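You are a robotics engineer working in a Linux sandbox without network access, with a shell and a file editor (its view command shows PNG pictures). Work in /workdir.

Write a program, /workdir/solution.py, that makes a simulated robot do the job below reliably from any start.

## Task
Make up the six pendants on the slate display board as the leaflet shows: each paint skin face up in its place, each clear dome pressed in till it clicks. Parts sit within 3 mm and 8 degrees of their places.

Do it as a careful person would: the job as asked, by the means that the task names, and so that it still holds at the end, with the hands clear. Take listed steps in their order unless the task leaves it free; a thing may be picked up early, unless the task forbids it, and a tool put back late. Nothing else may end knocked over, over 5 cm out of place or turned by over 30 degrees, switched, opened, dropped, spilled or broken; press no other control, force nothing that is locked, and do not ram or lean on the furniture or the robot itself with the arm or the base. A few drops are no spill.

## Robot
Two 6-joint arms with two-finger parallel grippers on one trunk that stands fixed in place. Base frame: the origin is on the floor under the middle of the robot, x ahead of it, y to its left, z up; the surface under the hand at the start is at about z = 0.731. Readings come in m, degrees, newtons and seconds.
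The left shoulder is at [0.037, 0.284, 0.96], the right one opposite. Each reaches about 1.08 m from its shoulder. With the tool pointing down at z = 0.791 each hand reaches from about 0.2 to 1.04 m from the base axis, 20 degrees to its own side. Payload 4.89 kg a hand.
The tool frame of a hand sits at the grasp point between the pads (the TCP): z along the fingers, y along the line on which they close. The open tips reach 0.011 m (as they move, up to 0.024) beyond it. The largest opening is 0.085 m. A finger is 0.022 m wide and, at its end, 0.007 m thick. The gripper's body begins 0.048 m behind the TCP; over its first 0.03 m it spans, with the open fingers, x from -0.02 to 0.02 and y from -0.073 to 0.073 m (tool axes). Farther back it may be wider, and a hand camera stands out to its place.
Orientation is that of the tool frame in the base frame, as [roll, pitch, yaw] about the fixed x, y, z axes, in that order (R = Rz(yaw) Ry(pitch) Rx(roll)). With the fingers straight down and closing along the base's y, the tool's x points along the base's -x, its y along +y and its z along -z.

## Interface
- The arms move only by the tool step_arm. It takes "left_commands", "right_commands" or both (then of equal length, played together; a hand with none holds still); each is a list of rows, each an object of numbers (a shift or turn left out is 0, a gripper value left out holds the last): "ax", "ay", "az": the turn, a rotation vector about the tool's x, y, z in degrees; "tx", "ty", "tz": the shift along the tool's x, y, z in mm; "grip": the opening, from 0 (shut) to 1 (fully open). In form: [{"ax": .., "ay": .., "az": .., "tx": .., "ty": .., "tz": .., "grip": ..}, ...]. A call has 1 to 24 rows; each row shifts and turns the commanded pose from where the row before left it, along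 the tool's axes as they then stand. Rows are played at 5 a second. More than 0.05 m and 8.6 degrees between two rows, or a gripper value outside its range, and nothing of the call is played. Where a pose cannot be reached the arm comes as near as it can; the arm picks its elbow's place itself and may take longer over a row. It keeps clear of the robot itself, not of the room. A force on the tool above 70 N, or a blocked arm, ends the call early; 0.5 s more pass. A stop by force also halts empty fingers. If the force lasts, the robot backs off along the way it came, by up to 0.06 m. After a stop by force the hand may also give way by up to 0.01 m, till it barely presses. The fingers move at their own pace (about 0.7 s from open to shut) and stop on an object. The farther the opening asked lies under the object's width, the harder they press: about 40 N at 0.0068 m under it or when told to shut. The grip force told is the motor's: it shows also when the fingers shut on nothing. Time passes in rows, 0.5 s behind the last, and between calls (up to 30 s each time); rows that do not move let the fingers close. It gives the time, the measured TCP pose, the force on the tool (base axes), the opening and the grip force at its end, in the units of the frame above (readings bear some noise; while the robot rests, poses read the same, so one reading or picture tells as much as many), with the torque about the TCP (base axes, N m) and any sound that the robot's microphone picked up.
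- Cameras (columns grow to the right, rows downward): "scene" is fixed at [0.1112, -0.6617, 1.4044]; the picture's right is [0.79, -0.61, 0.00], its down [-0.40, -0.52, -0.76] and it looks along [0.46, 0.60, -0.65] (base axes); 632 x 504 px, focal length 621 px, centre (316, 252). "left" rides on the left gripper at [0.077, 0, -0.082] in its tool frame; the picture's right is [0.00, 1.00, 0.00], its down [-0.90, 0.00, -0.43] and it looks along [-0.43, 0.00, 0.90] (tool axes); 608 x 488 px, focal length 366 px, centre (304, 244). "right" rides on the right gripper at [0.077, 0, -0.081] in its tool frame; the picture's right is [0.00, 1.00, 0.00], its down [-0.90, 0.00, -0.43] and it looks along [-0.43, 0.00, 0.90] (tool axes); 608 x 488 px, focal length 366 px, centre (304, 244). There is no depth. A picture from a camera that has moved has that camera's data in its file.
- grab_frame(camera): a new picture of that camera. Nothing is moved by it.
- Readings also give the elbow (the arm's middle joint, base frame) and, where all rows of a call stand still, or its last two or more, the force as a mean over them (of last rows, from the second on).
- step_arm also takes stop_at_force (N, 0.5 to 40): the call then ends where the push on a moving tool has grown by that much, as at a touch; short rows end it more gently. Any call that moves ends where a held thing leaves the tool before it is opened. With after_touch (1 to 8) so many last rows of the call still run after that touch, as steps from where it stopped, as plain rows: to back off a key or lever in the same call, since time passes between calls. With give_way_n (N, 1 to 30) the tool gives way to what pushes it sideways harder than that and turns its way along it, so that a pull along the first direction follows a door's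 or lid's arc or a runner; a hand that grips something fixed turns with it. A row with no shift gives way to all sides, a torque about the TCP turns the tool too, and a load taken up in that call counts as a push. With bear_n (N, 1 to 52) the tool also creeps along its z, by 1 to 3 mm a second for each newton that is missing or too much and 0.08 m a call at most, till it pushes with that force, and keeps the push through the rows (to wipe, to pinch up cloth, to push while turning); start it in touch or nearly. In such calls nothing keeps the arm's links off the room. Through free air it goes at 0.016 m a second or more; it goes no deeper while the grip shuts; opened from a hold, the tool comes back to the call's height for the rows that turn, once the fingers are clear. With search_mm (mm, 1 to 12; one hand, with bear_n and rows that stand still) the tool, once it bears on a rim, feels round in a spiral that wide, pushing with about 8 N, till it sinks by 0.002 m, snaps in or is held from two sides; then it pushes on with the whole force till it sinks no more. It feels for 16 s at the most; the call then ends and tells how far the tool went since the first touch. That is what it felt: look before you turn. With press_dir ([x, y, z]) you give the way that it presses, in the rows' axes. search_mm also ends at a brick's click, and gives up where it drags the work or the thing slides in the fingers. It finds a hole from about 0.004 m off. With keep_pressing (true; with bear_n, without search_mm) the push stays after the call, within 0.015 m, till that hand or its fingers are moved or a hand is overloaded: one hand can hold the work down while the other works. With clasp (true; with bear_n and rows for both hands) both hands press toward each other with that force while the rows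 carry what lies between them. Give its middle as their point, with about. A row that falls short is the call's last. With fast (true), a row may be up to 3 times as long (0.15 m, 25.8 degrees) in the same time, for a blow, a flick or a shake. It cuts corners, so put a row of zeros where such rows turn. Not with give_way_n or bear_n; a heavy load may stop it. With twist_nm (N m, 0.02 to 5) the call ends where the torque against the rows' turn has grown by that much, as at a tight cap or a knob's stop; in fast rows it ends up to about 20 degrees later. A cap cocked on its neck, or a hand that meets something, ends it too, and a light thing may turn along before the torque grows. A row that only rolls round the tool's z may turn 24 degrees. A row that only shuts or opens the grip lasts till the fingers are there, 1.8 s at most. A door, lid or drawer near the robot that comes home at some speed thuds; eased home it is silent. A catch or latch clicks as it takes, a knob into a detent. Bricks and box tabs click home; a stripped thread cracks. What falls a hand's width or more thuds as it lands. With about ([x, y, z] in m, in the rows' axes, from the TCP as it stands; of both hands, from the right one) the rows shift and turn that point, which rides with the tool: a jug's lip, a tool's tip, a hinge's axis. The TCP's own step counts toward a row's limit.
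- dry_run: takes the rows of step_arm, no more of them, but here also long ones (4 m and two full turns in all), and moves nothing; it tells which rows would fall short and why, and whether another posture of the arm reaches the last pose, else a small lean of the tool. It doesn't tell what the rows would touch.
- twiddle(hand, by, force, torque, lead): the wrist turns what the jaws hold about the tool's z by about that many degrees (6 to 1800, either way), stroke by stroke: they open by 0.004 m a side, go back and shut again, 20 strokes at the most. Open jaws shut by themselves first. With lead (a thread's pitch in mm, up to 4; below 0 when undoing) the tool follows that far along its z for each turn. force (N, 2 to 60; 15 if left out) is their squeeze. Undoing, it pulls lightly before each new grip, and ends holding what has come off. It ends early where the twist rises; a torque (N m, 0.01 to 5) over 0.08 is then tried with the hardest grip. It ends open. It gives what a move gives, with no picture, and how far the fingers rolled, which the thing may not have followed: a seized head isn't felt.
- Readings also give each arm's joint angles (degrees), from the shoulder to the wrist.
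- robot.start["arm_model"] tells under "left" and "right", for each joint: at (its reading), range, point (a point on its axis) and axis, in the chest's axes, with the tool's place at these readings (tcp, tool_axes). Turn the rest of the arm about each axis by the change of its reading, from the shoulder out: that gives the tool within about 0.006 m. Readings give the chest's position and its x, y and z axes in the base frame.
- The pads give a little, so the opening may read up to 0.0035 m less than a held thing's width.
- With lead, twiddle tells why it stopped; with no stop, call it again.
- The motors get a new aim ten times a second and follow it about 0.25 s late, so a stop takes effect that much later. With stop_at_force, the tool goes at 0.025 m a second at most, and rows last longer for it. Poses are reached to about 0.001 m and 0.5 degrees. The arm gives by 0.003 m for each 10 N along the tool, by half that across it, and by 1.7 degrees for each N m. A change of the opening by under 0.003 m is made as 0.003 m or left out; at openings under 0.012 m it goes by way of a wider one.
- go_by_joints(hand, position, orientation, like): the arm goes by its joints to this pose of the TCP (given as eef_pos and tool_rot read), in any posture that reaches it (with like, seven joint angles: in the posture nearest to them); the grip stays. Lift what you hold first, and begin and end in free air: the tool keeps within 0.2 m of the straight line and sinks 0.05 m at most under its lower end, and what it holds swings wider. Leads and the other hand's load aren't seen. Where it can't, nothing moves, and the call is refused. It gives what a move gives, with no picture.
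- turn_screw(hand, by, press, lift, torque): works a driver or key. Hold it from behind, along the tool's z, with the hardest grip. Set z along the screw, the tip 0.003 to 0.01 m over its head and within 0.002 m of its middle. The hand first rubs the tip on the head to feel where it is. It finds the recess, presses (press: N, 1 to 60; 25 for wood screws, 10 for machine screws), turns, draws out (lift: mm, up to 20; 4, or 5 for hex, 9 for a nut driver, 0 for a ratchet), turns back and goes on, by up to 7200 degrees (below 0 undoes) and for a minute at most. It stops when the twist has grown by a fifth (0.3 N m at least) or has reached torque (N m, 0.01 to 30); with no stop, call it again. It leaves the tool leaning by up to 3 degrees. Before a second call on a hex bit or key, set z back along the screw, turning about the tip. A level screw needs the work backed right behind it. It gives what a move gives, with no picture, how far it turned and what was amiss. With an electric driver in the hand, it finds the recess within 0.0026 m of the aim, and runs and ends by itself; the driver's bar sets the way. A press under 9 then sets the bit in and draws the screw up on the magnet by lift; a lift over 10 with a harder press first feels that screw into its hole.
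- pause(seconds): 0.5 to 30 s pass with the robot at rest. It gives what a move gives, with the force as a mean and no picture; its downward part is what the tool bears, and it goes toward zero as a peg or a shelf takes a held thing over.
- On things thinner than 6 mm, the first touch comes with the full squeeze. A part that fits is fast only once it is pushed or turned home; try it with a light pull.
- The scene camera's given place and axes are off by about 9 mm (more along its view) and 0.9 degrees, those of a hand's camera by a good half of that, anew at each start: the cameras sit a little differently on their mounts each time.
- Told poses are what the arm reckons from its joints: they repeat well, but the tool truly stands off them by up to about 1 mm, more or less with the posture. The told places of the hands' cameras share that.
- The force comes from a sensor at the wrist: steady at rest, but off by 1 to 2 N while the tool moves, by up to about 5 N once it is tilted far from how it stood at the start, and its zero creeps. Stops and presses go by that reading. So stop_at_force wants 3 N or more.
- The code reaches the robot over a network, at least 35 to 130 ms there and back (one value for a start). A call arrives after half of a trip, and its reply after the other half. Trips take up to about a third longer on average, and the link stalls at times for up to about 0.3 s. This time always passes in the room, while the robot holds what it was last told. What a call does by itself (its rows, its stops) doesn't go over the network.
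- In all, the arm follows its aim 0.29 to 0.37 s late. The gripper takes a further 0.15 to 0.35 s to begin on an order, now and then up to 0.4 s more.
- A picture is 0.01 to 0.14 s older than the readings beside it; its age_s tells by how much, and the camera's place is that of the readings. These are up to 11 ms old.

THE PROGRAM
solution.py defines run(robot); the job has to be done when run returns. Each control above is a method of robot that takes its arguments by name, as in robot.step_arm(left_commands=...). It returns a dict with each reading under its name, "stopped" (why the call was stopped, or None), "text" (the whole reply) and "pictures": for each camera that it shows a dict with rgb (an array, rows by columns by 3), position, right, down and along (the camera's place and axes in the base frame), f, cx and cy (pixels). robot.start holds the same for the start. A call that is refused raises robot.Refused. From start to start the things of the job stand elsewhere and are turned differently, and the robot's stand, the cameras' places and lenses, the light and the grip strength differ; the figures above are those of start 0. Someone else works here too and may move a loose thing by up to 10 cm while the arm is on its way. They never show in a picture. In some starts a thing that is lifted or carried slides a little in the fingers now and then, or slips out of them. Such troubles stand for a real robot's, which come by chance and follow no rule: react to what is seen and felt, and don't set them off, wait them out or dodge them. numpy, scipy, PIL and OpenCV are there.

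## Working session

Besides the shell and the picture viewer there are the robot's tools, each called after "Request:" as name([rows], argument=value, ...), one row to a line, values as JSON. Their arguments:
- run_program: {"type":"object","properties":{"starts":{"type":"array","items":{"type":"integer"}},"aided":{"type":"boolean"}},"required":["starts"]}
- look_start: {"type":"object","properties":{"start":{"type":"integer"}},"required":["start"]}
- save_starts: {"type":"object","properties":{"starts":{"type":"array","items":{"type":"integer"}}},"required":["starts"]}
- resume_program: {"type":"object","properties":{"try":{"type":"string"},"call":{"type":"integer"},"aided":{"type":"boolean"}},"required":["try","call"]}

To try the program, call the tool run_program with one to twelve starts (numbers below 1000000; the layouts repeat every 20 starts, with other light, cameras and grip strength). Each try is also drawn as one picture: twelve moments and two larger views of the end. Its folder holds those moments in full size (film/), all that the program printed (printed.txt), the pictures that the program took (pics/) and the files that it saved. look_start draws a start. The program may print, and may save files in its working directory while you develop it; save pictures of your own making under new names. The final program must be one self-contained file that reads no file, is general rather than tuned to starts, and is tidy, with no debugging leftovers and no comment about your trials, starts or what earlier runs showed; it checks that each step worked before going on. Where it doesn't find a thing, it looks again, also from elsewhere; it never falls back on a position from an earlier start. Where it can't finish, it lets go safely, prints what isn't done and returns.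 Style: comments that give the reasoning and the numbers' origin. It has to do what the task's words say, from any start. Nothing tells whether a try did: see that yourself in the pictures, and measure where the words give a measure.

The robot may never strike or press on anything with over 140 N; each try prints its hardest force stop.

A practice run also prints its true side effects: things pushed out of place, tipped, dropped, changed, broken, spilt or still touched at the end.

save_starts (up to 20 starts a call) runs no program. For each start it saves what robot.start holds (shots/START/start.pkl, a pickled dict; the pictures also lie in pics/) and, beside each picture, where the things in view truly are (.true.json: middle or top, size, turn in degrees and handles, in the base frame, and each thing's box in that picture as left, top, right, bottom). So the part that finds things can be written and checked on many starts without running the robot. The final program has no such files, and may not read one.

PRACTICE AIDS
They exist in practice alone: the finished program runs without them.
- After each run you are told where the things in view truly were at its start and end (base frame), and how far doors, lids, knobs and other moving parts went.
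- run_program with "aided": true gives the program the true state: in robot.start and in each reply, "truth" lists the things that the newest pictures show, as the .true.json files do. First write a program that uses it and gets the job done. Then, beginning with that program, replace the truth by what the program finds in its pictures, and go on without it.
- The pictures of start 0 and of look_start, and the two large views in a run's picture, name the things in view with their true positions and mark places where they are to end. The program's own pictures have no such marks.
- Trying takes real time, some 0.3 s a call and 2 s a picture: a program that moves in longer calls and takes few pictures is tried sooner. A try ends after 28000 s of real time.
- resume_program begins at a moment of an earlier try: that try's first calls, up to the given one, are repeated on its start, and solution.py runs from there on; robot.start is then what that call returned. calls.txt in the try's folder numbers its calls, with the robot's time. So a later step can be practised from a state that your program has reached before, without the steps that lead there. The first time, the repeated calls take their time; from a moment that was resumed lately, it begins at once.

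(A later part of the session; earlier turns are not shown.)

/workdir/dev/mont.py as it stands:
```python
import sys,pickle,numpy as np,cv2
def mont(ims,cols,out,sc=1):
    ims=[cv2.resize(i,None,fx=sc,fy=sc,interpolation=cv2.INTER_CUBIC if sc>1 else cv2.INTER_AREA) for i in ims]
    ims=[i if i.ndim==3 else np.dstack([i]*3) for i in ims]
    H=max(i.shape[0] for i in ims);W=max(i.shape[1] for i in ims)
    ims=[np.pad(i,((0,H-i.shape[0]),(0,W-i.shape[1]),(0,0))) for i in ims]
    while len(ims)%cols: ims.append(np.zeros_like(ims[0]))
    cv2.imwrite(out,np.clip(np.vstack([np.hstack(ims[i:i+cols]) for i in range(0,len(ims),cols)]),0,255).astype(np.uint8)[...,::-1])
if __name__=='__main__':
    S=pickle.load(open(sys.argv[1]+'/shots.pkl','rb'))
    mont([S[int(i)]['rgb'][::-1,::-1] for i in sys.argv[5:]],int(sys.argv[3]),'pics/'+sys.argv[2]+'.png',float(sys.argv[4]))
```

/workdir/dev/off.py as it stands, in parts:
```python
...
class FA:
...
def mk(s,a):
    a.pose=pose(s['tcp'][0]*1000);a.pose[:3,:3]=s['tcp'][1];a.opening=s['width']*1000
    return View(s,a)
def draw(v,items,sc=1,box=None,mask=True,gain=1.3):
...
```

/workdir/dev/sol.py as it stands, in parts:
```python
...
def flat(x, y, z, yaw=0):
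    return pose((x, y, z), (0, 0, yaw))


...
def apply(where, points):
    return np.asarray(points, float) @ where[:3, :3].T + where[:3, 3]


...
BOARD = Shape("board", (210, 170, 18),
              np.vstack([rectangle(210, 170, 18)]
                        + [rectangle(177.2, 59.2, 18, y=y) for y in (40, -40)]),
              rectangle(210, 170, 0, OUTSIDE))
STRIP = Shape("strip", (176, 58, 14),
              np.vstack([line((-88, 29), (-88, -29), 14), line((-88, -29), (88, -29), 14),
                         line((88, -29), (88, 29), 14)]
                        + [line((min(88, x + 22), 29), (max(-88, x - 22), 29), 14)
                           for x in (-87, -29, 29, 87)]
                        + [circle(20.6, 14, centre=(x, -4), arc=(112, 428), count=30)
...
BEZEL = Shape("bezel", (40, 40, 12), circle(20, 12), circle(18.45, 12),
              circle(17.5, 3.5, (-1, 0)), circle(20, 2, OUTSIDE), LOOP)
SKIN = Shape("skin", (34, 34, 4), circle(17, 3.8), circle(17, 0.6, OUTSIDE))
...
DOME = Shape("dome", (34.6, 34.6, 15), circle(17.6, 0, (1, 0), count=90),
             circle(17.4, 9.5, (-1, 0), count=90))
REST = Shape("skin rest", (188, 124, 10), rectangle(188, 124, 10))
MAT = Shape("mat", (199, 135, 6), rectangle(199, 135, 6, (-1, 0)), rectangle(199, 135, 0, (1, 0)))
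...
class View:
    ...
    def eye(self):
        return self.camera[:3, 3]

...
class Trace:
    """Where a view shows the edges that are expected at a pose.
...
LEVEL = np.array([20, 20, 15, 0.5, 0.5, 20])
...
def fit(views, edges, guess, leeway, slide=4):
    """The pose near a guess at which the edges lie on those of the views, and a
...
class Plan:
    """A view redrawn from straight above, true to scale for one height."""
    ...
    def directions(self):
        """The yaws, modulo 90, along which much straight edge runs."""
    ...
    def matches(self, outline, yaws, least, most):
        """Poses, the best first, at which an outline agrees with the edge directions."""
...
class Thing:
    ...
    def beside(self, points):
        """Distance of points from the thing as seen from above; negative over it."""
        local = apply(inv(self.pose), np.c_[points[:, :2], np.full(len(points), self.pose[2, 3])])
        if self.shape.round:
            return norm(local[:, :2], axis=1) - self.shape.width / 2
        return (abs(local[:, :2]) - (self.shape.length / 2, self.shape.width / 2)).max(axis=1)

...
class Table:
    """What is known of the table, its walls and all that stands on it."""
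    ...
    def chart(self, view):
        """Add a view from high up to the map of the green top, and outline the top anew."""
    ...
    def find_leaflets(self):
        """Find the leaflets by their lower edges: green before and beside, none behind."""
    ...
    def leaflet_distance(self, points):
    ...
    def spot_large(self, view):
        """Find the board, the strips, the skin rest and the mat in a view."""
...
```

Request:
run_program(starts=[41,42,44,45,46,49,51,54,55,57,58,59], aided=true)

```text
start 41: the program ran to its end; ended at 32 s after 18 calls; force stops 0; side effects: none; picture: runs/009_start41/film.png
truly, at the start (base frame, m): slate display board middle [0.503, 0.082, 0.749], turned 98.0 degrees; display strip middle [0.297, 0.064, 0.747], turned -93.0 degrees; display strip middle [0.531, 0.325, 0.747], turned -87.0 degrees; red paint skin disc middle [0.568, -0.128, 0.761], turned -95.0 degrees; pendant bezel middle [0.443, 0.265, 0.746], turned 76.0 degrees; yellow paint skin disc middle [0.558, -0.251, 0.761], turned -95.0 degrees; pendant bezel middle [0.35, 0.217, 0.746], turned 58.0 degrees; green paint skin disc middle [0.506, -0.123, 0.761], turned -95.0 degrees; pendant bezel middle [0.447, 0.44, 0.746], turned 90.0 degrees; blue paint skin disc middle [0.497, -0.246, 0.761], turned -95.0 degrees; purple paint skin disc middle [0.501, -0.185, 0.761], turned -95.0 degrees; pendant bezel middle [0.66, 0.279, 0.746], turned 14.0 degrees; pink paint skin disc middle [0.563, -0.189, 0.761], turned -95.0 degrees; clear dome middle [0.362, 0.041, 0.748], turned -108.0 degrees; clear dome middle [0.403, -0.367, 0.748], turned 61.0 degrees; clear dome middle [0.332, -0.269, 0.754], turned -117.0 degrees
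truly, at the end (base frame, m): slate display board middle [0.503, 0.082, 0.749], turned 98.0 degrees; display strip middle [0.297, 0.064, 0.747], turned -93.0 degrees; display strip middle [0.531, 0.325, 0.747], turned -87.0 degrees; red paint skin disc middle [0.568, -0.128, 0.761], turned -95.0 degrees; pendant bezel middle [0.443, 0.265, 0.746], turned 76.0 degrees; yellow paint skin disc middle [0.558, -0.251, 0.761], turned -95.0 degrees; pendant bezel middle [0.35, 0.217, 0.746], turned 58.0 degrees; green paint skin disc middle [0.506, -0.123, 0.761], turned -95.0 degrees; pendant bezel middle [0.447, 0.44, 0.746], turned 90.0 degrees; blue paint skin disc middle [0.497, -0.246, 0.761], turned -95.0 degrees; purple paint skin disc middle [0.501, -0.185, 0.761], turned -95.0 degrees; pendant bezel middle [0.66, 0.279, 0.746], turned 14.0 degrees; pink paint skin disc middle [0.563, -0.189, 0.761], turned -95.0 degrees; clear dome middle [0.362, 0.041, 0.748], turned -108.0 degrees; clear dome middle [0.403, -0.367, 0.748], turned 61.0 degrees; clear dome middle [0.332, -0.269, 0.754], turned -117.0 degrees

start 42: the program ran to its end; ended at 32 s after 18 calls; force stops 0; side effects: none; picture: runs/009_start42/film.png
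truly, at the start (base frame, m): slate display board middle [0.765, 0.171, 0.753], turned 103.0 degrees; display strip middle [0.604, 0.177, 0.751], turned 84.0 degrees; display strip middle [0.803, 0.557, 0.751], turned -90.0 degrees; pendant bezel middle [0.522, 0.33, 0.75], turned -10.0 degrees; red paint skin disc middle [0.804, -0.06, 0.765], turned -89.0 degrees; pendant bezel middle [0.646, 0.568, 0.75], turned -45.0 degrees; yellow paint skin disc middle [0.807, -0.184, 0.765], turned -89.0 degrees; pendant bezel middle [0.852, 0.377, 0.75], turned 123.0 degrees; green paint skin disc middle [0.742, -0.061, 0.765], turned -89.0 degrees; pendant bezel middle [0.709, 0.482, 0.75], turned -155.0 degrees; blue paint skin disc middle [0.745, -0.185, 0.765], turned -89.0 degrees; pendant bezel middle [0.757, 0.344, 0.75], turned -170.0 degrees; purple paint skin disc middle [0.744, -0.123, 0.765], turned -89.0 degrees; pendant bezel middle [0.57, 0.485, 0.75], turned -44.0 degrees; pink paint skin disc middle [0.806, -0.122, 0.765], turned -89.0 degrees; clear dome middle [0.639, -0.134, 0.758], turned -35.0 degrees
truly, at the end (base frame, m): slate display board middle [0.765, 0.171, 0.753], turned 103.0 degrees; display strip middle [0.604, 0.177, 0.751], turned 84.0 degrees; display strip middle [0.803, 0.557, 0.751], turned -90.0 degrees; pendant bezel middle [0.522, 0.33, 0.75], turned -10.0 degrees; red paint skin disc middle [0.804, -0.06, 0.765], turned -89.0 degrees; pendant bezel middle [0.646, 0.568, 0.75], turned -45.0 degrees; yellow paint skin disc middle [0.807, -0.184, 0.765], turned -89.0 degrees; pendant bezel middle [0.852, 0.377, 0.75], turned 123.0 degrees; green paint skin disc middle [0.742, -0.061, 0.765], turned -89.0 degrees; pendant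 bezel middle [0.709, 0.482, 0.75], turned -155.0 degrees; blue paint skin disc middle [0.745, -0.185, 0.765], turned -89.0 degrees; pendant bezel middle [0.757, 0.344, 0.75], turned -170.0 degrees; purple paint skin disc middle [0.744, -0.123, 0.765], turned -89.0 degrees; pendant bezel middle [0.57, 0.485, 0.75], turned -44.0 degrees; pink paint skin disc middle [0.806, -0.122, 0.765], turned -89.0 degrees; clear dome middle [0.639, -0.134, 0.758], turned -35.0 degrees

start 44: the program ran to its end; ended at 30 s after 18 calls; force stops 0; side effects: none; picture: runs/009_start44/film.png
truly, at the start (base frame, m): slate display board middle [0.581, 0.163, 0.737], turned 13.0 degrees; display strip middle [0.397, 0.345, 0.735], turned -78.0 degrees; display strip middle [0.584, 0.447, 0.735], turned -69.0 degrees; pendant bezel middle [0.504, 0.37, 0.734], turned -43.0 degrees; red paint skin disc middle [0.65, 0.018, 0.749], turned -81.0 degrees; pendant bezel middle [0.534, 0.294, 0.734], turned 87.0 degrees; yellow paint skin disc middle [0.668, -0.105, 0.749], turned -81.0 degrees; pendant bezel middle [0.337, 0.511, 0.734], turned 158.0 degrees; green paint skin disc middle [0.589, 0.008, 0.749], turned -81.0 degrees; pendant bezel middle [0.464, 0.478, 0.734], turned -134.0 degrees; blue paint skin disc middle [0.607, -0.114, 0.749], turned -81.0 degrees; pendant bezel middle [0.346, 0.657, 0.734], turned -50.0 degrees; purple paint skin disc middle [0.598, -0.053, 0.749], turned -81.0 degrees; pendant bezel middle [0.299, 0.352, 0.734], turned -94.0 degrees; pink paint skin disc middle [0.659, -0.044, 0.749], turned -81.0 degrees; clear dome middle [0.689, -0.212, 0.735], turned -62.0 degrees
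truly, at the end (base frame, m): slate display board middle [0.581, 0.163, 0.737], turned 13.0 degrees; display strip middle [0.397, 0.345, 0.735], turned -78.0 degrees; display strip middle [0.584, 0.447, 0.735], turned -69.0 degrees; pendant bezel middle [0.504, 0.37, 0.734], turned -43.0 degrees; red paint skin disc middle [0.65, 0.018, 0.749], turned -81.0 degrees; pendant bezel middle [0.534, 0.294, 0.734], turned 87.0 degrees; yellow paint skin disc middle [0.668, -0.105, 0.749], turned -81.0 degrees; pendant bezel middle [0.337, 0.511, 0.734], turned 158.0 degrees; green paint skin disc middle [0.589, 0.008, 0.749], turned -81.0 degrees; pendant bezel middle [0.464, 0.478, 0.734], turned -134.0 degrees; blue paint skin disc middle [0.607, -0.114, 0.749], turned -81.0 degrees; pendant bezel middle [0.346, 0.657, 0.734], turned -50.0 degrees; purple paint skin disc middle [0.598, -0.053, 0.749], turned -81.0 degrees; pendant bezel middle [0.299, 0.352, 0.734], turned -94.0 degrees; pink paint skin disc middle [0.659, -0.044, 0.749], turned -81.0 degrees; clear dome middle [0.689, -0.212, 0.735], turned -62.0 degrees

start 45: the program ran to its end; ended at 32 s after 18 calls; force stops 0; side effects: none; picture: runs/009_start45/film.png
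truly, at the start (base frame, m): slate display board middle [0.567, -0.031, 0.75], turned -123.0 degrees; display strip middle [0.394, 0.009, 0.748], turned -99.0 degrees; display strip middle [0.679, 0.208, 0.748], turned 92.0 degrees; pendant bezel middle [0.634, 0.359, 0.747], turned 1.0 degrees; red paint skin disc middle [0.591, -0.223, 0.762], turned -99.0 degrees; yellow paint skin disc middle [0.571, -0.345, 0.762], turned -99.0 degrees; pendant bezel middle [0.308, -0.061, 0.747], turned -7.0 degrees; green paint skin disc middle [0.529, -0.213, 0.762], turned -99.0 degrees; pendant bezel middle [0.517, 0.399, 0.747], turned -143.0 degrees; blue paint skin disc middle [0.51, -0.335, 0.762], turned -99.0 degrees; purple paint skin disc middle [0.52, -0.274, 0.762], turned -99.0 degrees; pendant bezel middle [0.508, 0.306, 0.747], turned 82.0 degrees; pink paint skin disc middle [0.581, -0.284, 0.762], turned -99.0 degrees; clear dome middle [0.359, -0.246, 0.754], turned 83.0 degrees; clear dome middle [0.308, -0.162, 0.748], turned 83.0 degrees; clear dome middle [0.303, -0.413, 0.748], turned -17.0 degrees
truly, at the end (base frame, m): slate display board middle [0.567, -0.031, 0.75], turned -123.0 degrees; display strip middle [0.394, 0.009, 0.748], turned -99.0 degrees; display strip middle [0.679, 0.208, 0.748], turned 92.0 degrees; pendant bezel middle [0.634, 0.359, 0.747], turned 1.0 degrees; red paint skin disc middle [0.591, -0.223, 0.762], turned -99.0 degrees; yellow paint skin disc middle [0.571, -0.345, 0.762], turned -99.0 degrees; green paint skin disc middle [0.529, -0.213, 0.762], turned -99.0 degrees; pendant bezel middle [0.517, 0.399, 0.747], turned -143.0 degrees; blue paint skin disc middle [0.51, -0.335, 0.762], turned -99.0 degrees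; pendant bezel middle [0.427, 0.313, 0.747], turned -126.0 degrees; purple paint skin disc middle [0.52, -0.274, 0.762], turned -99.0 degrees; pendant bezel middle [0.508, 0.306, 0.747], turned 82.0 degrees; pink paint skin disc middle [0.581, -0.284, 0.762], turned -99.0 degrees; clear dome middle [0.359, -0.246, 0.754], turned 83.0 degrees; clear dome middle [0.308, -0.162, 0.748], turned 83.0 degrees; clear dome middle [0.303, -0.413, 0.748], turned -17.0 degrees

start 46: the program ran to its end; ended at 30 s after 18 calls; force stops 0; side effects: none; picture: runs/009_start46/film.png
truly, at the start (base frame, m): slate display board middle [0.801, 0.242, 0.736], turned -104.0 degrees; display strip middle [0.596, 0.213, 0.734], turned -103.0 degrees; display strip middle [0.879, 0.576, 0.734], turned 27.0 degrees; pendant bezel middle [0.673, 0.485, 0.733], turned 51.0 degrees; red paint skin disc middle [0.864, 0.009, 0.748], turned -87.0 degrees; pendant bezel middle [0.552, 0.508, 0.733], turned -56.0 degrees; yellow paint skin disc middle [0.87, -0.115, 0.748], turned -87.0 degrees; pendant bezel middle [0.624, 0.404, 0.733], turned 176.0 degrees; green paint skin disc middle [0.802, 0.006, 0.748], turned -87.0 degrees; pendant bezel middle [0.528, 0.402, 0.733], turned -2.0 degrees; blue paint skin disc middle [0.808, -0.118, 0.748], turned -87.0 degrees; pendant bezel middle [0.63, 0.619, 0.733], turned 57.0 degrees; purple paint skin disc middle [0.805, -0.056, 0.748], turned -87.0 degrees; pendant bezel middle [0.827, 0.433, 0.733], turned 84.0 degrees; pink paint skin disc middle [0.867, -0.053, 0.748], turned -87.0 degrees; clear dome middle [0.723, 0.033, 0.74], turned 56.0 degrees
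truly, at the end (base frame, m): slate display board middle [0.801, 0.242, 0.736], turned -104.0 degrees; display strip middle [0.596, 0.213, 0.734], turned -103.0 degrees; display strip middle [0.879, 0.576, 0.734], turned 27.0 degrees; pendant bezel middle [0.673, 0.485, 0.733], turned 51.0 degrees; red paint skin disc middle [0.864, 0.009, 0.748], turned -87.0 degrees; pendant bezel middle [0.552, 0.508, 0.733], turned -56.0 degrees; yellow paint skin disc middle [0.87, -0.115, 0.748], turned -87.0 degrees; pendant bezel middle [0.624, 0.404, 0.733], turned 176.0 degrees; green paint skin disc middle [0.802, 0.006, 0.748], turned -87.0 degrees; pendant bezel middle [0.528, 0.402, 0.733], turned -2.0 degrees; blue paint skin disc middle [0.808, -0.118, 0.748], turned -87.0 degrees; pendant bezel middle [0.63, 0.619, 0.733], turned 57.0 degrees; purple paint skin disc middle [0.805, -0.056, 0.748], turned -87.0 degrees; pendant bezel middle [0.827, 0.433, 0.733], turned 84.0 degrees; pink paint skin disc middle [0.867, -0.053, 0.748], turned -87.0 degrees; clear dome middle [0.723, 0.033, 0.74], turned 56.0 degrees

start 49: the program ran to its end; ended at 32 s after 18 calls; force stops 0; side effects: none; picture: runs/009_start49/film.png
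truly, at the start (base frame, m): slate display board middle [0.621, 0.132, 0.747], turned -88.0 degrees; display strip middle [0.373, 0.147, 0.745], turned 99.0 degrees; display strip middle [0.622, 0.425, 0.745], turned -23.0 degrees; pendant bezel middle [0.392, 0.49, 0.743], turned 108.0 degrees; red paint skin disc middle [0.721, -0.03, 0.759], turned -80.0 degrees; pendant bezel middle [0.401, 0.417, 0.743], turned 78.0 degrees; yellow paint skin disc middle [0.742, -0.152, 0.759], turned -80.0 degrees; pendant bezel middle [0.43, 0.343, 0.743], turned 57.0 degrees; green paint skin disc middle [0.66, -0.04, 0.759], turned -80.0 degrees; pendant bezel middle [0.502, 0.557, 0.743], turned -176.0 degrees; blue paint skin disc middle [0.681, -0.162, 0.759], turned -80.0 degrees; pendant bezel middle [0.43, 0.568, 0.743], turned 97.0 degrees; purple paint skin disc middle [0.67, -0.101, 0.759], turned -80.0 degrees; pendant bezel middle [0.517, 0.286, 0.743], turned 9.0 degrees; pink paint skin disc middle [0.732, -0.091, 0.759], turned -80.0 degrees; clear dome middle [0.494, 0.038, 0.745], turned 110.0 degrees
truly, at the end (base frame, m): slate display board middle [0.621, 0.132, 0.747], turned -88.0 degrees; display strip middle [0.373, 0.147, 0.745], turned 99.0 degrees; display strip middle [0.622, 0.425, 0.745], turned -23.0 degrees; pendant bezel middle [0.392, 0.49, 0.743], turned 108.0 degrees; red paint skin disc middle [0.721, -0.03, 0.759], turned -80.0 degrees; pendant bezel middle [0.401, 0.417, 0.743], turned 78.0 degrees; yellow paint skin disc middle [0.742, -0.152, 0.759], turned -80.0 degrees; pendant bezel middle [0.43, 0.343, 0.743], turned 57.0 degrees; green paint skin disc middle [0.66, -0.04, 0.759], turned -80.0 degrees; pendant bezel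 middle [0.502, 0.557, 0.743], turned -176.0 degrees; blue paint skin disc middle [0.681, -0.162, 0.759], turned -80.0 degrees; pendant bezel middle [0.43, 0.568, 0.743], turned 97.0 degrees; purple paint skin disc middle [0.67, -0.101, 0.759], turned -80.0 degrees; pendant bezel middle [0.517, 0.286, 0.743], turned 9.0 degrees; pink paint skin disc middle [0.732, -0.091, 0.759], turned -80.0 degrees; clear dome middle [0.494, 0.038, 0.745], turned 110.0 degrees

start 51: the program ran to its end; ended at 32 s after 18 calls; force stops 0; side effects: none; picture: runs/009_start51/film.png
truly, at the start (base frame, m): slate display board middle [0.51, 0.23, 0.74], turned 12.0 degrees; display strip middle [0.319, 0.121, 0.738], turned -102.0 degrees; display strip middle [0.761, 0.462, 0.738], turned -4.0 degrees; pendant bezel middle [0.306, 0.431, 0.737], turned -33.0 degrees; red paint skin disc middle [0.604, -0.051, 0.752], turned -87.0 degrees; pendant bezel middle [0.551, 0.42, 0.737], turned 34.0 degrees; yellow paint skin disc middle [0.611, -0.175, 0.752], turned -87.0 degrees; pendant bezel middle [0.337, 0.305, 0.737], turned 61.0 degrees; green paint skin disc middle [0.543, -0.054, 0.752], turned -87.0 degrees; pendant bezel middle [0.431, 0.468, 0.737], turned 38.0 degrees; blue paint skin disc middle [0.549, -0.178, 0.752], turned -87.0 degrees; pendant bezel middle [0.429, 0.375, 0.737], turned 163.0 degrees; purple paint skin disc middle [0.546, -0.116, 0.752], turned -87.0 degrees; pendant bezel middle [0.346, 0.526, 0.737], turned -146.0 degrees; pink paint skin disc middle [0.608, -0.113, 0.752], turned -87.0 degrees; clear dome middle [0.258, -0.075, 0.739], turned -135.0 degrees
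truly, at the end (base frame, m): slate display board middle [0.51, 0.23, 0.74], turned 12.0 degrees; display strip middle [0.319, 0.121, 0.738], turned -102.0 degrees; display strip middle [0.761, 0.462, 0.738], turned -4.0 degrees; pendant bezel middle [0.306, 0.431, 0.737], turned -33.0 degrees; red paint skin disc middle [0.604, -0.051, 0.752], turned -87.0 degrees; pendant bezel middle [0.551, 0.42, 0.737], turned 34.0 degrees; yellow paint skin disc middle [0.611, -0.175, 0.752], turned -87.0 degrees; pendant bezel middle [0.337, 0.305, 0.737], turned 61.0 degrees; green paint skin disc middle [0.543, -0.054, 0.752], turned -87.0 degrees; pendant bezel middle [0.431, 0.468, 0.737], turned 38.0 degrees; blue paint skin disc middle [0.549, -0.178, 0.752], turned -87.0 degrees; pendant bezel middle [0.429, 0.375, 0.737], turned 163.0 degrees; purple paint skin disc middle [0.546, -0.116, 0.752], turned -87.0 degrees; pendant bezel middle [0.346, 0.526, 0.737], turned -146.0 degrees; pink paint skin disc middle [0.608, -0.113, 0.752], turned -87.0 degrees; clear dome middle [0.258, -0.075, 0.739], turned -135.0 degrees

start 54: the program ran to its end; ended at 31 s after 18 calls; force stops 0; side effects: none; picture: runs/009_start54/film.png
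truly, at the start (base frame, m): slate display board middle [0.747, 0.19, 0.743], turned -108.0 degrees; display strip middle [0.582, 0.257, 0.741], turned -96.0 degrees; display strip middle [1.018, 0.445, 0.741], turned 158.0 degrees; pendant bezel middle [0.858, 0.595, 0.74], turned -126.0 degrees; red paint skin disc middle [0.809, -0.009, 0.755], turned -110.0 degrees; pendant bezel middle [0.854, 0.522, 0.74], turned 61.0 degrees; yellow paint skin disc middle [0.766, -0.125, 0.755], turned -110.0 degrees; pendant bezel middle [0.754, 0.385, 0.74], turned -113.0 degrees; green paint skin disc middle [0.751, 0.013, 0.755], turned -110.0 degrees; pendant bezel middle [0.912, 0.371, 0.74], turned -151.0 degrees; blue paint skin disc middle [0.708, -0.104, 0.755], turned -110.0 degrees; pendant bezel middle [0.664, 0.399, 0.74], turned -160.0 degrees; purple paint skin disc middle [0.729, -0.045, 0.755], turned -110.0 degrees; pendant bezel middle [0.748, 0.515, 0.74], turned 99.0 degrees; pink paint skin disc middle [0.787, -0.067, 0.755], turned -110.0 degrees; clear dome middle [0.56, 0.017, 0.748], turned 61.0 degrees
truly, at the end (base frame, m): slate display board middle [0.747, 0.19, 0.743], turned -108.0 degrees; display strip middle [0.582, 0.257, 0.741], turned -96.0 degrees; display strip middle [1.018, 0.445, 0.741], turned 158.0 degrees; pendant bezel middle [0.858, 0.595, 0.74], turned -126.0 degrees; red paint skin disc middle [0.809, -0.009, 0.755], turned -110.0 degrees; pendant bezel middle [0.854, 0.522, 0.74], turned 61.0 degrees; yellow paint skin disc middle [0.766, -0.125, 0.755], turned -110.0 degrees; pendant bezel middle [0.754, 0.385, 0.74], turned -113.0 degrees; green paint skin disc middle [0.751, 0.013, 0.755], turned -110.0 degrees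; pendant bezel middle [0.912, 0.371, 0.74], turned -151.0 degrees; blue paint skin disc middle [0.708, -0.104, 0.755], turned -110.0 degrees; pendant bezel middle [0.664, 0.399, 0.74], turned -160.0 degrees; purple paint skin disc middle [0.729, -0.045, 0.755], turned -110.0 degrees; pendant bezel middle [0.748, 0.515, 0.74], turned 99.0 degrees; pink paint skin disc middle [0.787, -0.067, 0.755], turned -110.0 degrees; clear dome middle [0.56, 0.017, 0.748], turned 61.0 degrees

start 55: the program ran to its end; ended at 32 s after 18 calls; force stops 0; side effects: none; picture: runs/009_start55/film.png
truly, at the start (base frame, m): slate display board middle [0.534, 0.137, 0.74], turned -95.0 degrees; display strip middle [0.376, 0.111, 0.738], turned -81.0 degrees; display strip middle [0.657, 0.38, 0.738], turned -104.0 degrees; pendant bezel middle [0.349, 0.253, 0.736], turned -110.0 degrees; red paint skin disc middle [0.604, -0.076, 0.752], turned -65.0 degrees; pendant bezel middle [0.463, 0.445, 0.736], turned 93.0 degrees; yellow paint skin disc middle [0.657, -0.188, 0.752], turned -65.0 degrees; pendant bezel middle [0.445, 0.528, 0.736], turned 51.0 degrees; green paint skin disc middle [0.548, -0.102, 0.752], turned -65.0 degrees; pendant bezel middle [0.539, 0.511, 0.736], turned -174.0 degrees; blue paint skin disc middle [0.601, -0.214, 0.752], turned -65.0 degrees; pendant bezel middle [0.436, 0.342, 0.736], turned -148.0 degrees; purple paint skin disc middle [0.574, -0.158, 0.752], turned -65.0 degrees; pendant bezel middle [0.539, 0.321, 0.736], turned 20.0 degrees; pink paint skin disc middle [0.63, -0.132, 0.752], turned -65.0 degrees; clear dome middle [0.292, -0.282, 0.738], turned -105.0 degrees
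truly, at the end (base frame, m): slate display board middle [0.534, 0.137, 0.74], turned -95.0 degrees; display strip middle [0.376, 0.111, 0.738], turned -81.0 degrees; display strip middle [0.657, 0.38, 0.738], turned -104.0 degrees; pendant bezel middle [0.349, 0.253, 0.736], turned -110.0 degrees; red paint skin disc middle [0.604, -0.076, 0.752], turned -65.0 degrees; pendant bezel middle [0.463, 0.445, 0.736], turned 93.0 degrees; yellow paint skin disc middle [0.657, -0.188, 0.752], turned -65.0 degrees; pendant bezel middle [0.445, 0.528, 0.736], turned 51.0 degrees; green paint skin disc middle [0.548, -0.102, 0.752], turned -65.0 degrees; pendant bezel middle [0.539, 0.511, 0.736], turned -174.0 degrees; blue paint skin disc middle [0.601, -0.214, 0.752], turned -65.0 degrees; pendant bezel middle [0.436, 0.342, 0.736], turned -148.0 degrees; purple paint skin disc middle [0.574, -0.158, 0.752], turned -65.0 degrees; pendant bezel middle [0.539, 0.321, 0.736], turned 20.0 degrees; pink paint skin disc middle [0.63, -0.132, 0.752], turned -65.0 degrees; clear dome middle [0.292, -0.282, 0.738], turned -105.0 degrees

start 57: the program ran to its end; ended at 32 s after 18 calls; force stops 0; side effects: none; picture: runs/009_start57/film.png
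truly, at the start (base frame, m): slate display board middle [0.534, 0.226, 0.752], turned -87.0 degrees; display strip middle [0.364, 0.238, 0.75], turned -87.0 degrees; display strip middle [0.721, 0.539, 0.75], turned -150.0 degrees; pendant bezel middle [0.519, 0.615, 0.749], turned -131.0 degrees; red paint skin disc middle [0.619, -0.013, 0.764], turned -87.0 degrees; pendant bezel middle [0.336, 0.588, 0.749], turned -51.0 degrees; yellow paint skin disc middle [0.626, -0.137, 0.764], turned -87.0 degrees; pendant bezel middle [0.317, 0.403, 0.749], turned 75.0 degrees; green paint skin disc middle [0.557, -0.017, 0.764], turned -87.0 degrees; pendant bezel middle [0.501, 0.452, 0.749], turned -61.0 degrees; blue paint skin disc middle [0.564, -0.141, 0.764], turned -87.0 degrees; pendant bezel middle [0.411, 0.404, 0.749], turned -90.0 degrees; purple paint skin disc middle [0.561, -0.079, 0.764], turned -87.0 degrees; pendant bezel middle [0.601, 0.412, 0.749], turned -91.0 degrees; pink paint skin disc middle [0.623, -0.075, 0.764], turned -87.0 degrees; clear dome middle [0.377, -0.029, 0.757], turned 97.0 degrees
truly, at the end (base frame, m): slate display board middle [0.534, 0.226, 0.752], turned -87.0 degrees; display strip middle [0.364, 0.238, 0.75], turned -87.0 degrees; display strip middle [0.721, 0.539, 0.75], turned -150.0 degrees; pendant bezel middle [0.519, 0.615, 0.749], turned -131.0 degrees; red paint skin disc middle [0.619, -0.013, 0.764], turned -87.0 degrees; pendant bezel middle [0.336, 0.588, 0.749], turned -51.0 degrees; yellow paint skin disc middle [0.626, -0.137, 0.764], turned -87.0 degrees; pendant bezel middle [0.317, 0.403, 0.749], turned 75.0 degrees; green paint skin disc middle [0.557, -0.017, 0.764], turned -87.0 degrees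; pendant bezel middle [0.501, 0.452, 0.749], turned -61.0 degrees; blue paint skin disc middle [0.564, -0.141, 0.764], turned -87.0 degrees; pendant bezel middle [0.411, 0.404, 0.749], turned -90.0 degrees; purple paint skin disc middle [0.561, -0.079, 0.764], turned -87.0 degrees; pendant bezel middle [0.601, 0.412, 0.749], turned -91.0 degrees; pink paint skin disc middle [0.623, -0.075, 0.764], turned -87.0 degrees; clear dome middle [0.377, -0.029, 0.757], turned 97.0 degrees

start 58: the program ran to its end; ended at 31 s after 18 calls; force stops 0; side effects: none; picture: runs/009_start58/film.png
truly, at the start (base frame, m): slate display board middle [0.73, 0.24, 0.743], turned 134.0 degrees; display strip middle [0.556, 0.194, 0.741], turned -60.0 degrees; display strip middle [0.6, 0.644, 0.741], turned 42.0 degrees; pendant bezel middle [0.501, 0.472, 0.74], turned 130.0 degrees; red paint skin disc middle [0.864, 0.116, 0.755], turned -49.0 degrees; pendant bezel middle [0.448, 0.32, 0.74], turned 16.0 degrees; yellow paint skin disc middle [0.946, 0.022, 0.755], turned -49.0 degrees; pendant bezel middle [0.678, 0.426, 0.74], turned 72.0 degrees; green paint skin disc middle [0.817, 0.075, 0.755], turned -49.0 degrees; pendant bezel middle [0.402, 0.465, 0.74], turned -77.0 degrees; blue paint skin disc middle [0.899, -0.018, 0.755], turned -49.0 degrees; pendant bezel middle [0.538, 0.391, 0.74], turned 133.0 degrees; purple paint skin disc middle [0.858, 0.028, 0.755], turned -49.0 degrees; pendant bezel middle [0.319, 0.491, 0.74], turned -57.0 degrees; pink paint skin disc middle [0.905, 0.069, 0.755], turned -49.0 degrees; clear dome middle [0.685, -0.158, 0.742], turned 66.0 degrees
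truly, at the end (base frame, m): slate display board middle [0.73, 0.24, 0.743], turned 134.0 degrees; display strip middle [0.556, 0.194, 0.741], turned -60.0 degrees; display strip middle [0.6, 0.644, 0.741], turned 42.0 degrees; pendant bezel middle [0.501, 0.472, 0.74], turned 130.0 degrees; red paint skin disc middle [0.864, 0.116, 0.755], turned -49.0 degrees; pendant bezel middle [0.448, 0.32, 0.74], turned 16.0 degrees; yellow paint skin disc middle [0.946, 0.022, 0.755], turned -49.0 degrees; pendant bezel middle [0.678, 0.426, 0.74], turned 72.0 degrees; green paint skin disc middle [0.817, 0.075, 0.755], turned -49.0 degrees; pendant bezel middle [0.402, 0.465, 0.74], turned -77.0 degrees; blue paint skin disc middle [0.899, -0.018, 0.755], turned -49.0 degrees; pendant bezel middle [0.538, 0.391, 0.74], turned 133.0 degrees; purple paint skin disc middle [0.858, 0.028, 0.755], turned -49.0 degrees; pendant bezel middle [0.319, 0.491, 0.74], turned -57.0 degrees; pink paint skin disc middle [0.905, 0.069, 0.755], turned -49.0 degrees; clear dome middle [0.685, -0.158, 0.742], turned 66.0 degrees

start 59: the program ran to its end; ended at 31 s after 18 calls; force stops 0; side effects: none; picture: runs/009_start59/film.png
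truly, at the start (base frame, m): slate display board middle [0.515, 0.029, 0.748], turned -88.0 degrees; display strip middle [0.326, 0.025, 0.746], turned -100.0 degrees; display strip middle [0.585, 0.39, 0.746], turned 76.0 degrees; pendant bezel middle [0.453, 0.438, 0.745], turned 97.0 degrees; red paint skin disc middle [0.541, -0.147, 0.76], turned -89.0 degrees; pendant bezel middle [0.341, 0.272, 0.745], turned -27.0 degrees; yellow paint skin disc middle [0.544, -0.271, 0.76], turned -89.0 degrees; pendant bezel middle [0.448, 0.197, 0.745], turned 72.0 degrees; green paint skin disc middle [0.479, -0.149, 0.76], turned -89.0 degrees; pendant bezel middle [0.235, 0.135, 0.745], turned 123.0 degrees; blue paint skin disc middle [0.482, -0.273, 0.76], turned -89.0 degrees; pendant bezel middle [0.376, 0.361, 0.745], turned -137.0 degrees; purple paint skin disc middle [0.481, -0.211, 0.76], turned -89.0 degrees; pendant bezel middle [0.525, 0.226, 0.745], turned -150.0 degrees; pink paint skin disc middle [0.543, -0.209, 0.76], turned -89.0 degrees; clear dome middle [0.625, -0.293, 0.746], turned -60.0 degrees
truly, at the end (base frame, m): slate display board middle [0.515, 0.029, 0.748], turned -88.0 degrees; display strip middle [0.326, 0.025, 0.746], turned -100.0 degrees; display strip middle [0.585, 0.39, 0.746], turned 76.0 degrees; pendant bezel middle [0.453, 0.438, 0.745], turned 97.0 degrees; red paint skin disc middle [0.541, -0.147, 0.76], turned -89.0 degrees; pendant bezel middle [0.341, 0.272, 0.745], turned -27.0 degrees; yellow paint skin disc middle [0.544, -0.271, 0.76], turned -89.0 degrees; pendant bezel middle [0.448, 0.197, 0.745], turned 72.0 degrees; green paint skin disc middle [0.479, -0.149, 0.76], turned -89.0 degrees; pendant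 bezel middle [0.235, 0.135, 0.745], turned 123.0 degrees; blue paint skin disc middle [0.482, -0.273, 0.76], turned -89.0 degrees; pendant bezel middle [0.376, 0.361, 0.745], turned -137.0 degrees; purple paint skin disc middle [0.481, -0.211, 0.76], turned -89.0 degrees; pendant bezel middle [0.525, 0.226, 0.745], turned -150.0 degrees; pink paint skin disc middle [0.543, -0.209, 0.76], turned -89.0 degrees; clear dome middle [0.625, -0.293, 0.746], turned -60.0 degrees
```

```bash
cd /workdir && for d in runs/009_*; do echo -n "${d##*start} "; head -1 $d/log.txt | sed 's/array//g; s/np.float64//g' | tr '\n' ' '; tail -n +2 $d/log.txt | cut -d'[' -f1 | tr '\n' ' '; echo; done; cat > dev/t6.py <<'E'
from off import *
import glob
def tmap(t,sc=1):
    im=np.zeros((*t.seen.shape,3),np.uint8);im[t.seen]=(120,100,90);im[t.green]=(60,160,80)
    P=np.dstack([t.cells,np.full(t.seen.shape,t.z+1)])
    for th in t.things: im[th.beside(P.reshape(-1,3)).reshape(t.seen.shape)<0]={BEZEL:(255,255,255),DOME:(0,255,255),SKIN:(255,0,255)}.get(th.shape,(0,0,200))
    im[abs(t.leaflet_distance(P))<3]=(255,255,0)
    L=apply(inv(t.frame),P)[...,:2];im[abs(np.maximum(L-t.high,t.low-L).max(2))<3]=(255,0,0)
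    return im[::-1,::-1]
if __name__=='__main__':
  ims=[]
  for f in sorted(glob.glob('runs/009_*/shots.pkl')):
    t=Table()
    for s in pickle.load(open(f,'rb')):
        v=mk(s,FA());t.chart(v);t.spot_large(v)
    t.find_leaflets();ims.append(tmap(t))
  mont(ims,3,'pics/a.png')
E
python3 dev/t6.py
```

```text
41 table -2.5 [  184.63 -1165.97] [908.87 796.94] [(([650.,   5.]), (3.5000000000000004)), (([ 875., -595.]), (-2.5)), (([920., 510.]), (-4.5)), (([  585., -1070.]), (-0.5)), (([440., -35.]), (11.500000000000002))] strip  mat  skin rest  
42 table -2.5 [  464.47 -1090.19] [1222.81  930.35] [(([955., 155.]), (-2.5)), (([ 860., -860.]), (-2.5)), (([1145., -595.]), (-2.5))] strip  strip  skin rest  mat  board  
44 table 12.0 [  313.08 -1034.92] [1011.08  784.55] [(([700., 280.]), (10.0)), (([1070., -215.]), (12.0)), (([ 915., -710.]), (14.0)), (([865., 745.]), (14.0))] board  strip  strip  skin rest  mat  
45 table -8.5 [  275.46 -1179.82] [1003.31  764.51] [(([750.,  30.]), (-12.5)), (([ 910., -645.]), (-8.5)), (([  550., -1115.]), (-8.5))] board  strip  strip  skin rest  mat  
46 table 4.0 [  525.01 -1038.27] [1218.39  824.49] [(([940., 220.]), (6.000000000000001)), (([1235., -325.]), (4.0)), (([1010., -785.]), (4.0))] board  strip  skin rest  mat  
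49 table 8.0 [  338.24 -1029.45] [1050.19  780.97] [(([790.,  95.]), (8.0)), (([1100., -325.]), (8.0)), (([970., 605.]), (6.000000000000001)), (([ 890., -795.]), (8.0))] board  strip  strip  mat  strip  skin rest  
51 table 2.0 [ 244.58 -974.66] [943.2  842.95] [(([675., 115.]), (8.0)), (([915., 595.]), (4.0)), (([ 950., -520.]), (2.0))] strip  board  strip  strip  skin rest  mat  
54 table -14.0 [ 411.36 -869.89] [1117.   1092.09] [(([915., 105.]), (-18.0)), (([1070., -305.]), (-14.0)), (([ 670., -800.]), (-14.0))] board  strip  skin rest  mat  
55 table -5.5 [ 241.59 -931.1 ] [972.64 884.79] [(([740., 185.]), (-1.5000000000000002)), (([ 905., -580.]), (-3.5000000000000004)), (([ 940., -155.]), (-1.5000000000000002)), (([1035.,  705.]), (-9.5))] strip  board  strip  skin rest  mat  
57 table 3.5000000000000004 [ 257.78 -965.21] [1001.64  899.98] [(([710., 195.]), (5.5)), (([1005., -180.]), (3.500000000000001)), (([950., 725.]), (3.500000000000001))] board  strip  strip  skin rest  mat  
58 table 30.5 [  451.53 -1226.76] [1166.33  561.41] [(([865., 340.]), (36.49999999999999)), (([830., 875.]), (28.5))] board  strip  strip  mat  skin rest  
59 table -1.5000000000000002 [  206.03 -1170.04] [934.11 739.67] [(([660.,  15.]), (2.5)), (([ 895., -585.]), (-1.5000000000000002)), (([920., 465.]), (0.49999999999999983))] board  strip  strip  skin rest  mat  
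```

View /workdir/pics/a.png

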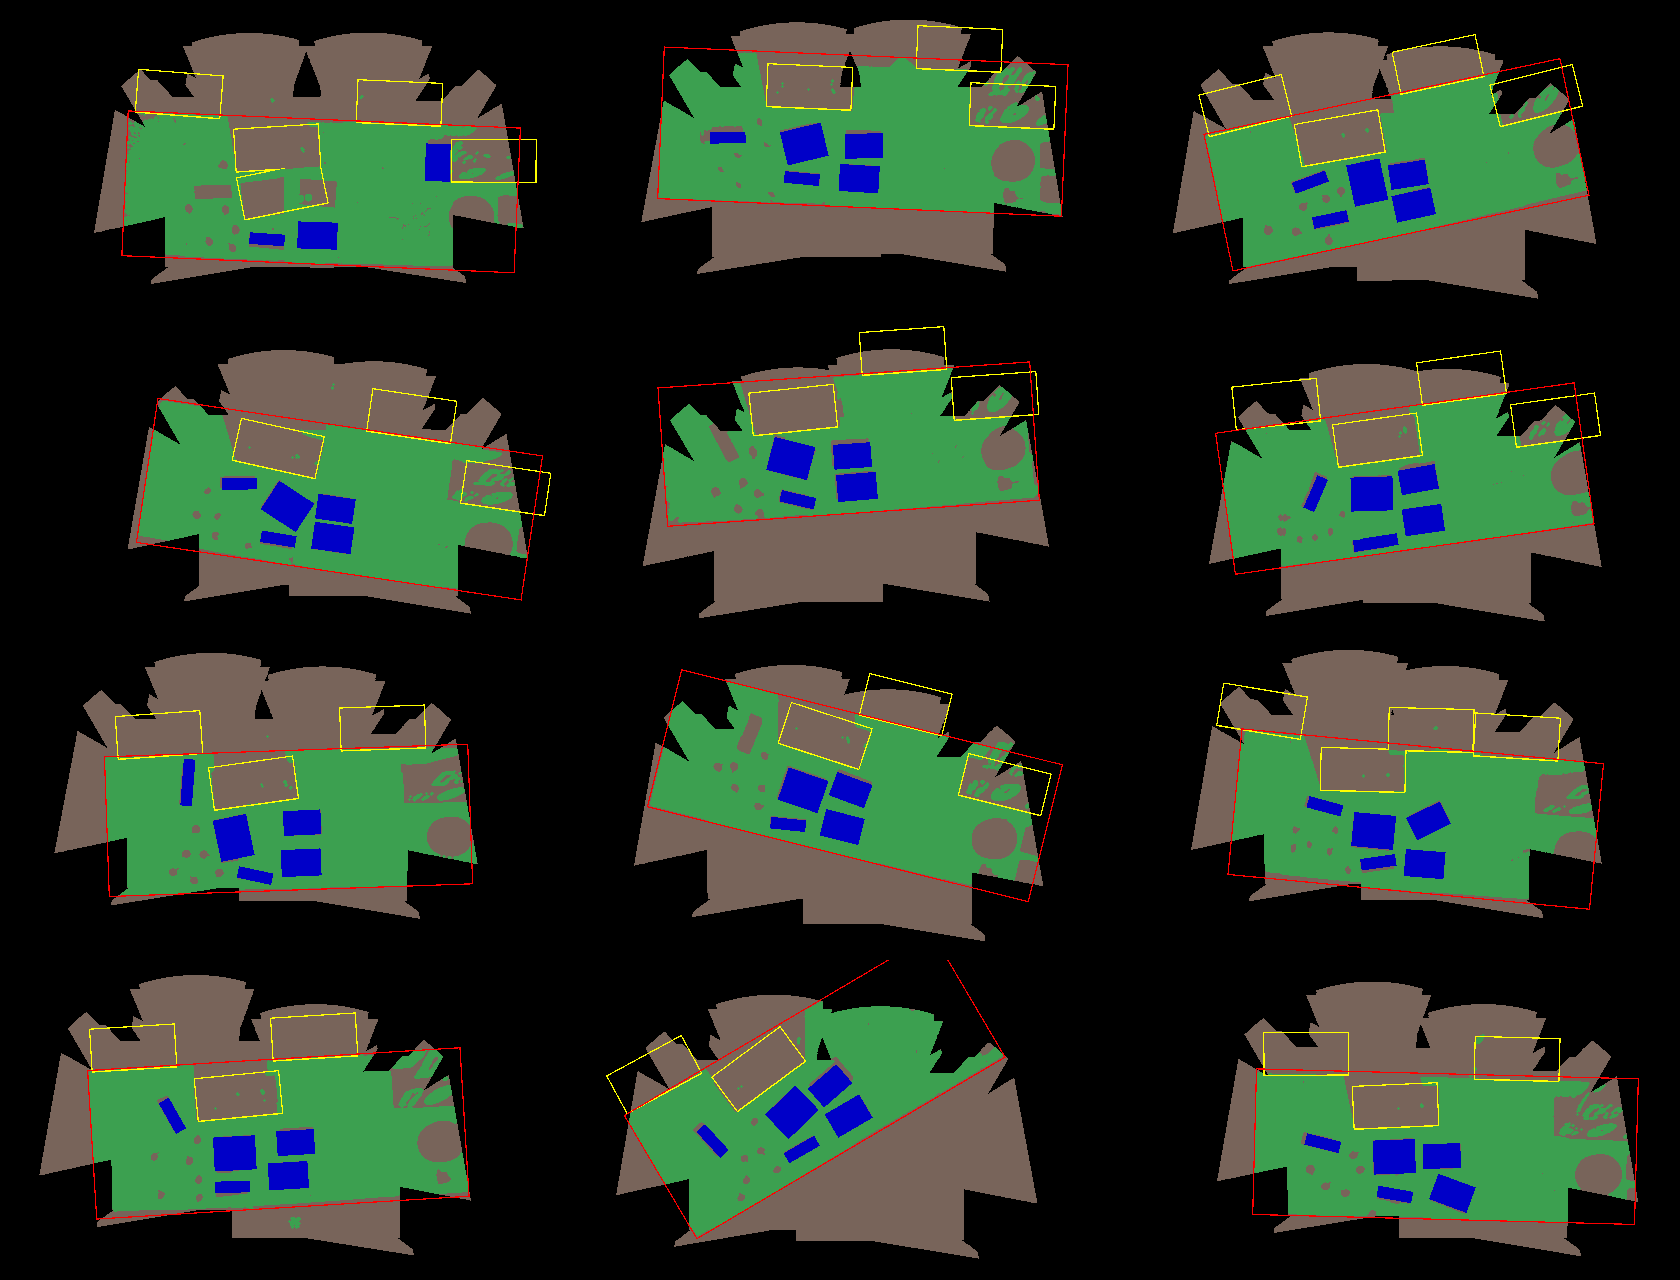

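```bash
cd /workdir && cat > dev/t7.py <<'E'
from off import *
ims=[]
for n,idx in((41,[0,1,3,4,5,6]),(49,[0,1,4,5]),(51,[0,1,4,5])):
  S=pickle.load(open(f'runs/009_start{n}/shots.pkl','rb'))
  for i in idx:
    v=mk(S[i],FA());plan=Plan(v,731+13,(v.eye[2]-731)/170);D=plan.directions();o=[];items=[]
    for sh in(BOARD,STRIP,REST,MAT):
        for g in plan.matches(sh.outline,[d+q for d in D for q in range(0,360 if sh is STRIP else 180,90)],.25,3):
            w,sc=max((fit([v],sh.edges,g@flat(0,0,0,a),LEVEL) for a in(0,180)),key=lambda r:r[1])
            if sc>.5 and (sh in(BOARD,STRIP) or sc>.62): o.append('%s(%d,%d,%d) %.2f/%.2f'%(sh.name,*w[:3,3],sc,Trace(v,sh.edges,w).share));items.append((sh.edges,w))
    print(n,i,'grain %.3f'%v.grain,*o)
    if n==41 and i in(0,1,4,6): ims.append(draw(v,items)[::-1,::-1])
mont(ims,2,'pics/a.png')
E
python3 dev/t7.py
```

```text
41 0 grain 0.013 board(507,79,733) 0.56/1.00 strip(537,321,744) 0.53/1.00 skin rest(532,-189,740) 0.94/0.62
41 1 grain 0.014 board(505,77,738) 0.62/0.93 strip(301,62,744) 0.89/1.00 strip(536,319,744) 0.54/0.86 skin rest(268,65,736) 0.66/1.00 skin rest(578,82,727) 0.67/0.81 mat(325,-197,734) 0.92/0.71 mat(501,83,741) 0.71/0.94
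41 3 grain 0.013
41 4 grain 0.010 skin rest(527,-189,738) 0.93/1.00
41 5 grain 0.010 skin rest(527,-188,739) 0.91/0.69 mat(319,-189,733) 0.92/1.00 mat(532,-189,736) 0.73/0.74
41 6 grain 0.010
49 0 grain 0.017 board(627,126,733) 0.80/1.00 board(339,136,725) 0.57/0.56 strip(379,142,733) 0.95/1.00 strip(627,418,735) 0.89/0.83 strip(388,84,735) 0.62/1.00 skin rest(499,-115,741) 0.63/0.92 mat(500,-131,728) 0.97/0.87 mat(631,133,734) 0.83/1.00
49 1 grain 0.020 board(624,126,732) 0.85/0.94 strip(376,142,733) 0.91/1.00 strip(385,85,732) 0.58/1.00 skin rest(493,-132,730) 0.74/0.72 mat(497,-131,727) 0.98/0.71
49 4 grain 0.014 skin rest(699,-92,742) 0.90/0.74 mat(497,-119,731) 0.94/1.00 mat(700,-87,737) 0.64/0.74
49 5 grain 0.016 strip(374,144,748) 0.88/0.58 skin rest(491,-125,736) 0.71/0.78 mat(496,-118,732) 0.97/0.76
51 0 grain 0.008 board(506,228,732) 0.95/0.58 strip(756,460,734) 0.93/1.00 strip(813,456,735) 0.62/1.00 strip(516,189,729) 0.57/0.66 mat(513,231,732) 0.80/0.59
51 1 grain 0.009 board(508,229,733) 0.94/1.00 strip(319,121,737) 0.91/1.00 strip(757,461,736) 0.92/1.00 strip(516,190,732) 0.55/1.00 mat(513,231,730) 0.83/1.00
51 4 grain 0.008 skin rest(583,-113,724) 0.91/1.00
51 5 grain 0.009 strip(326,121,723) 0.92/0.91 strip(608,-119,734) 0.53/0.81 skin rest(388,-113,743) 0.85/1.00 skin rest(581,-115,730) 0.65/0.83 mat(383,-108,737) 0.70/1.00
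```

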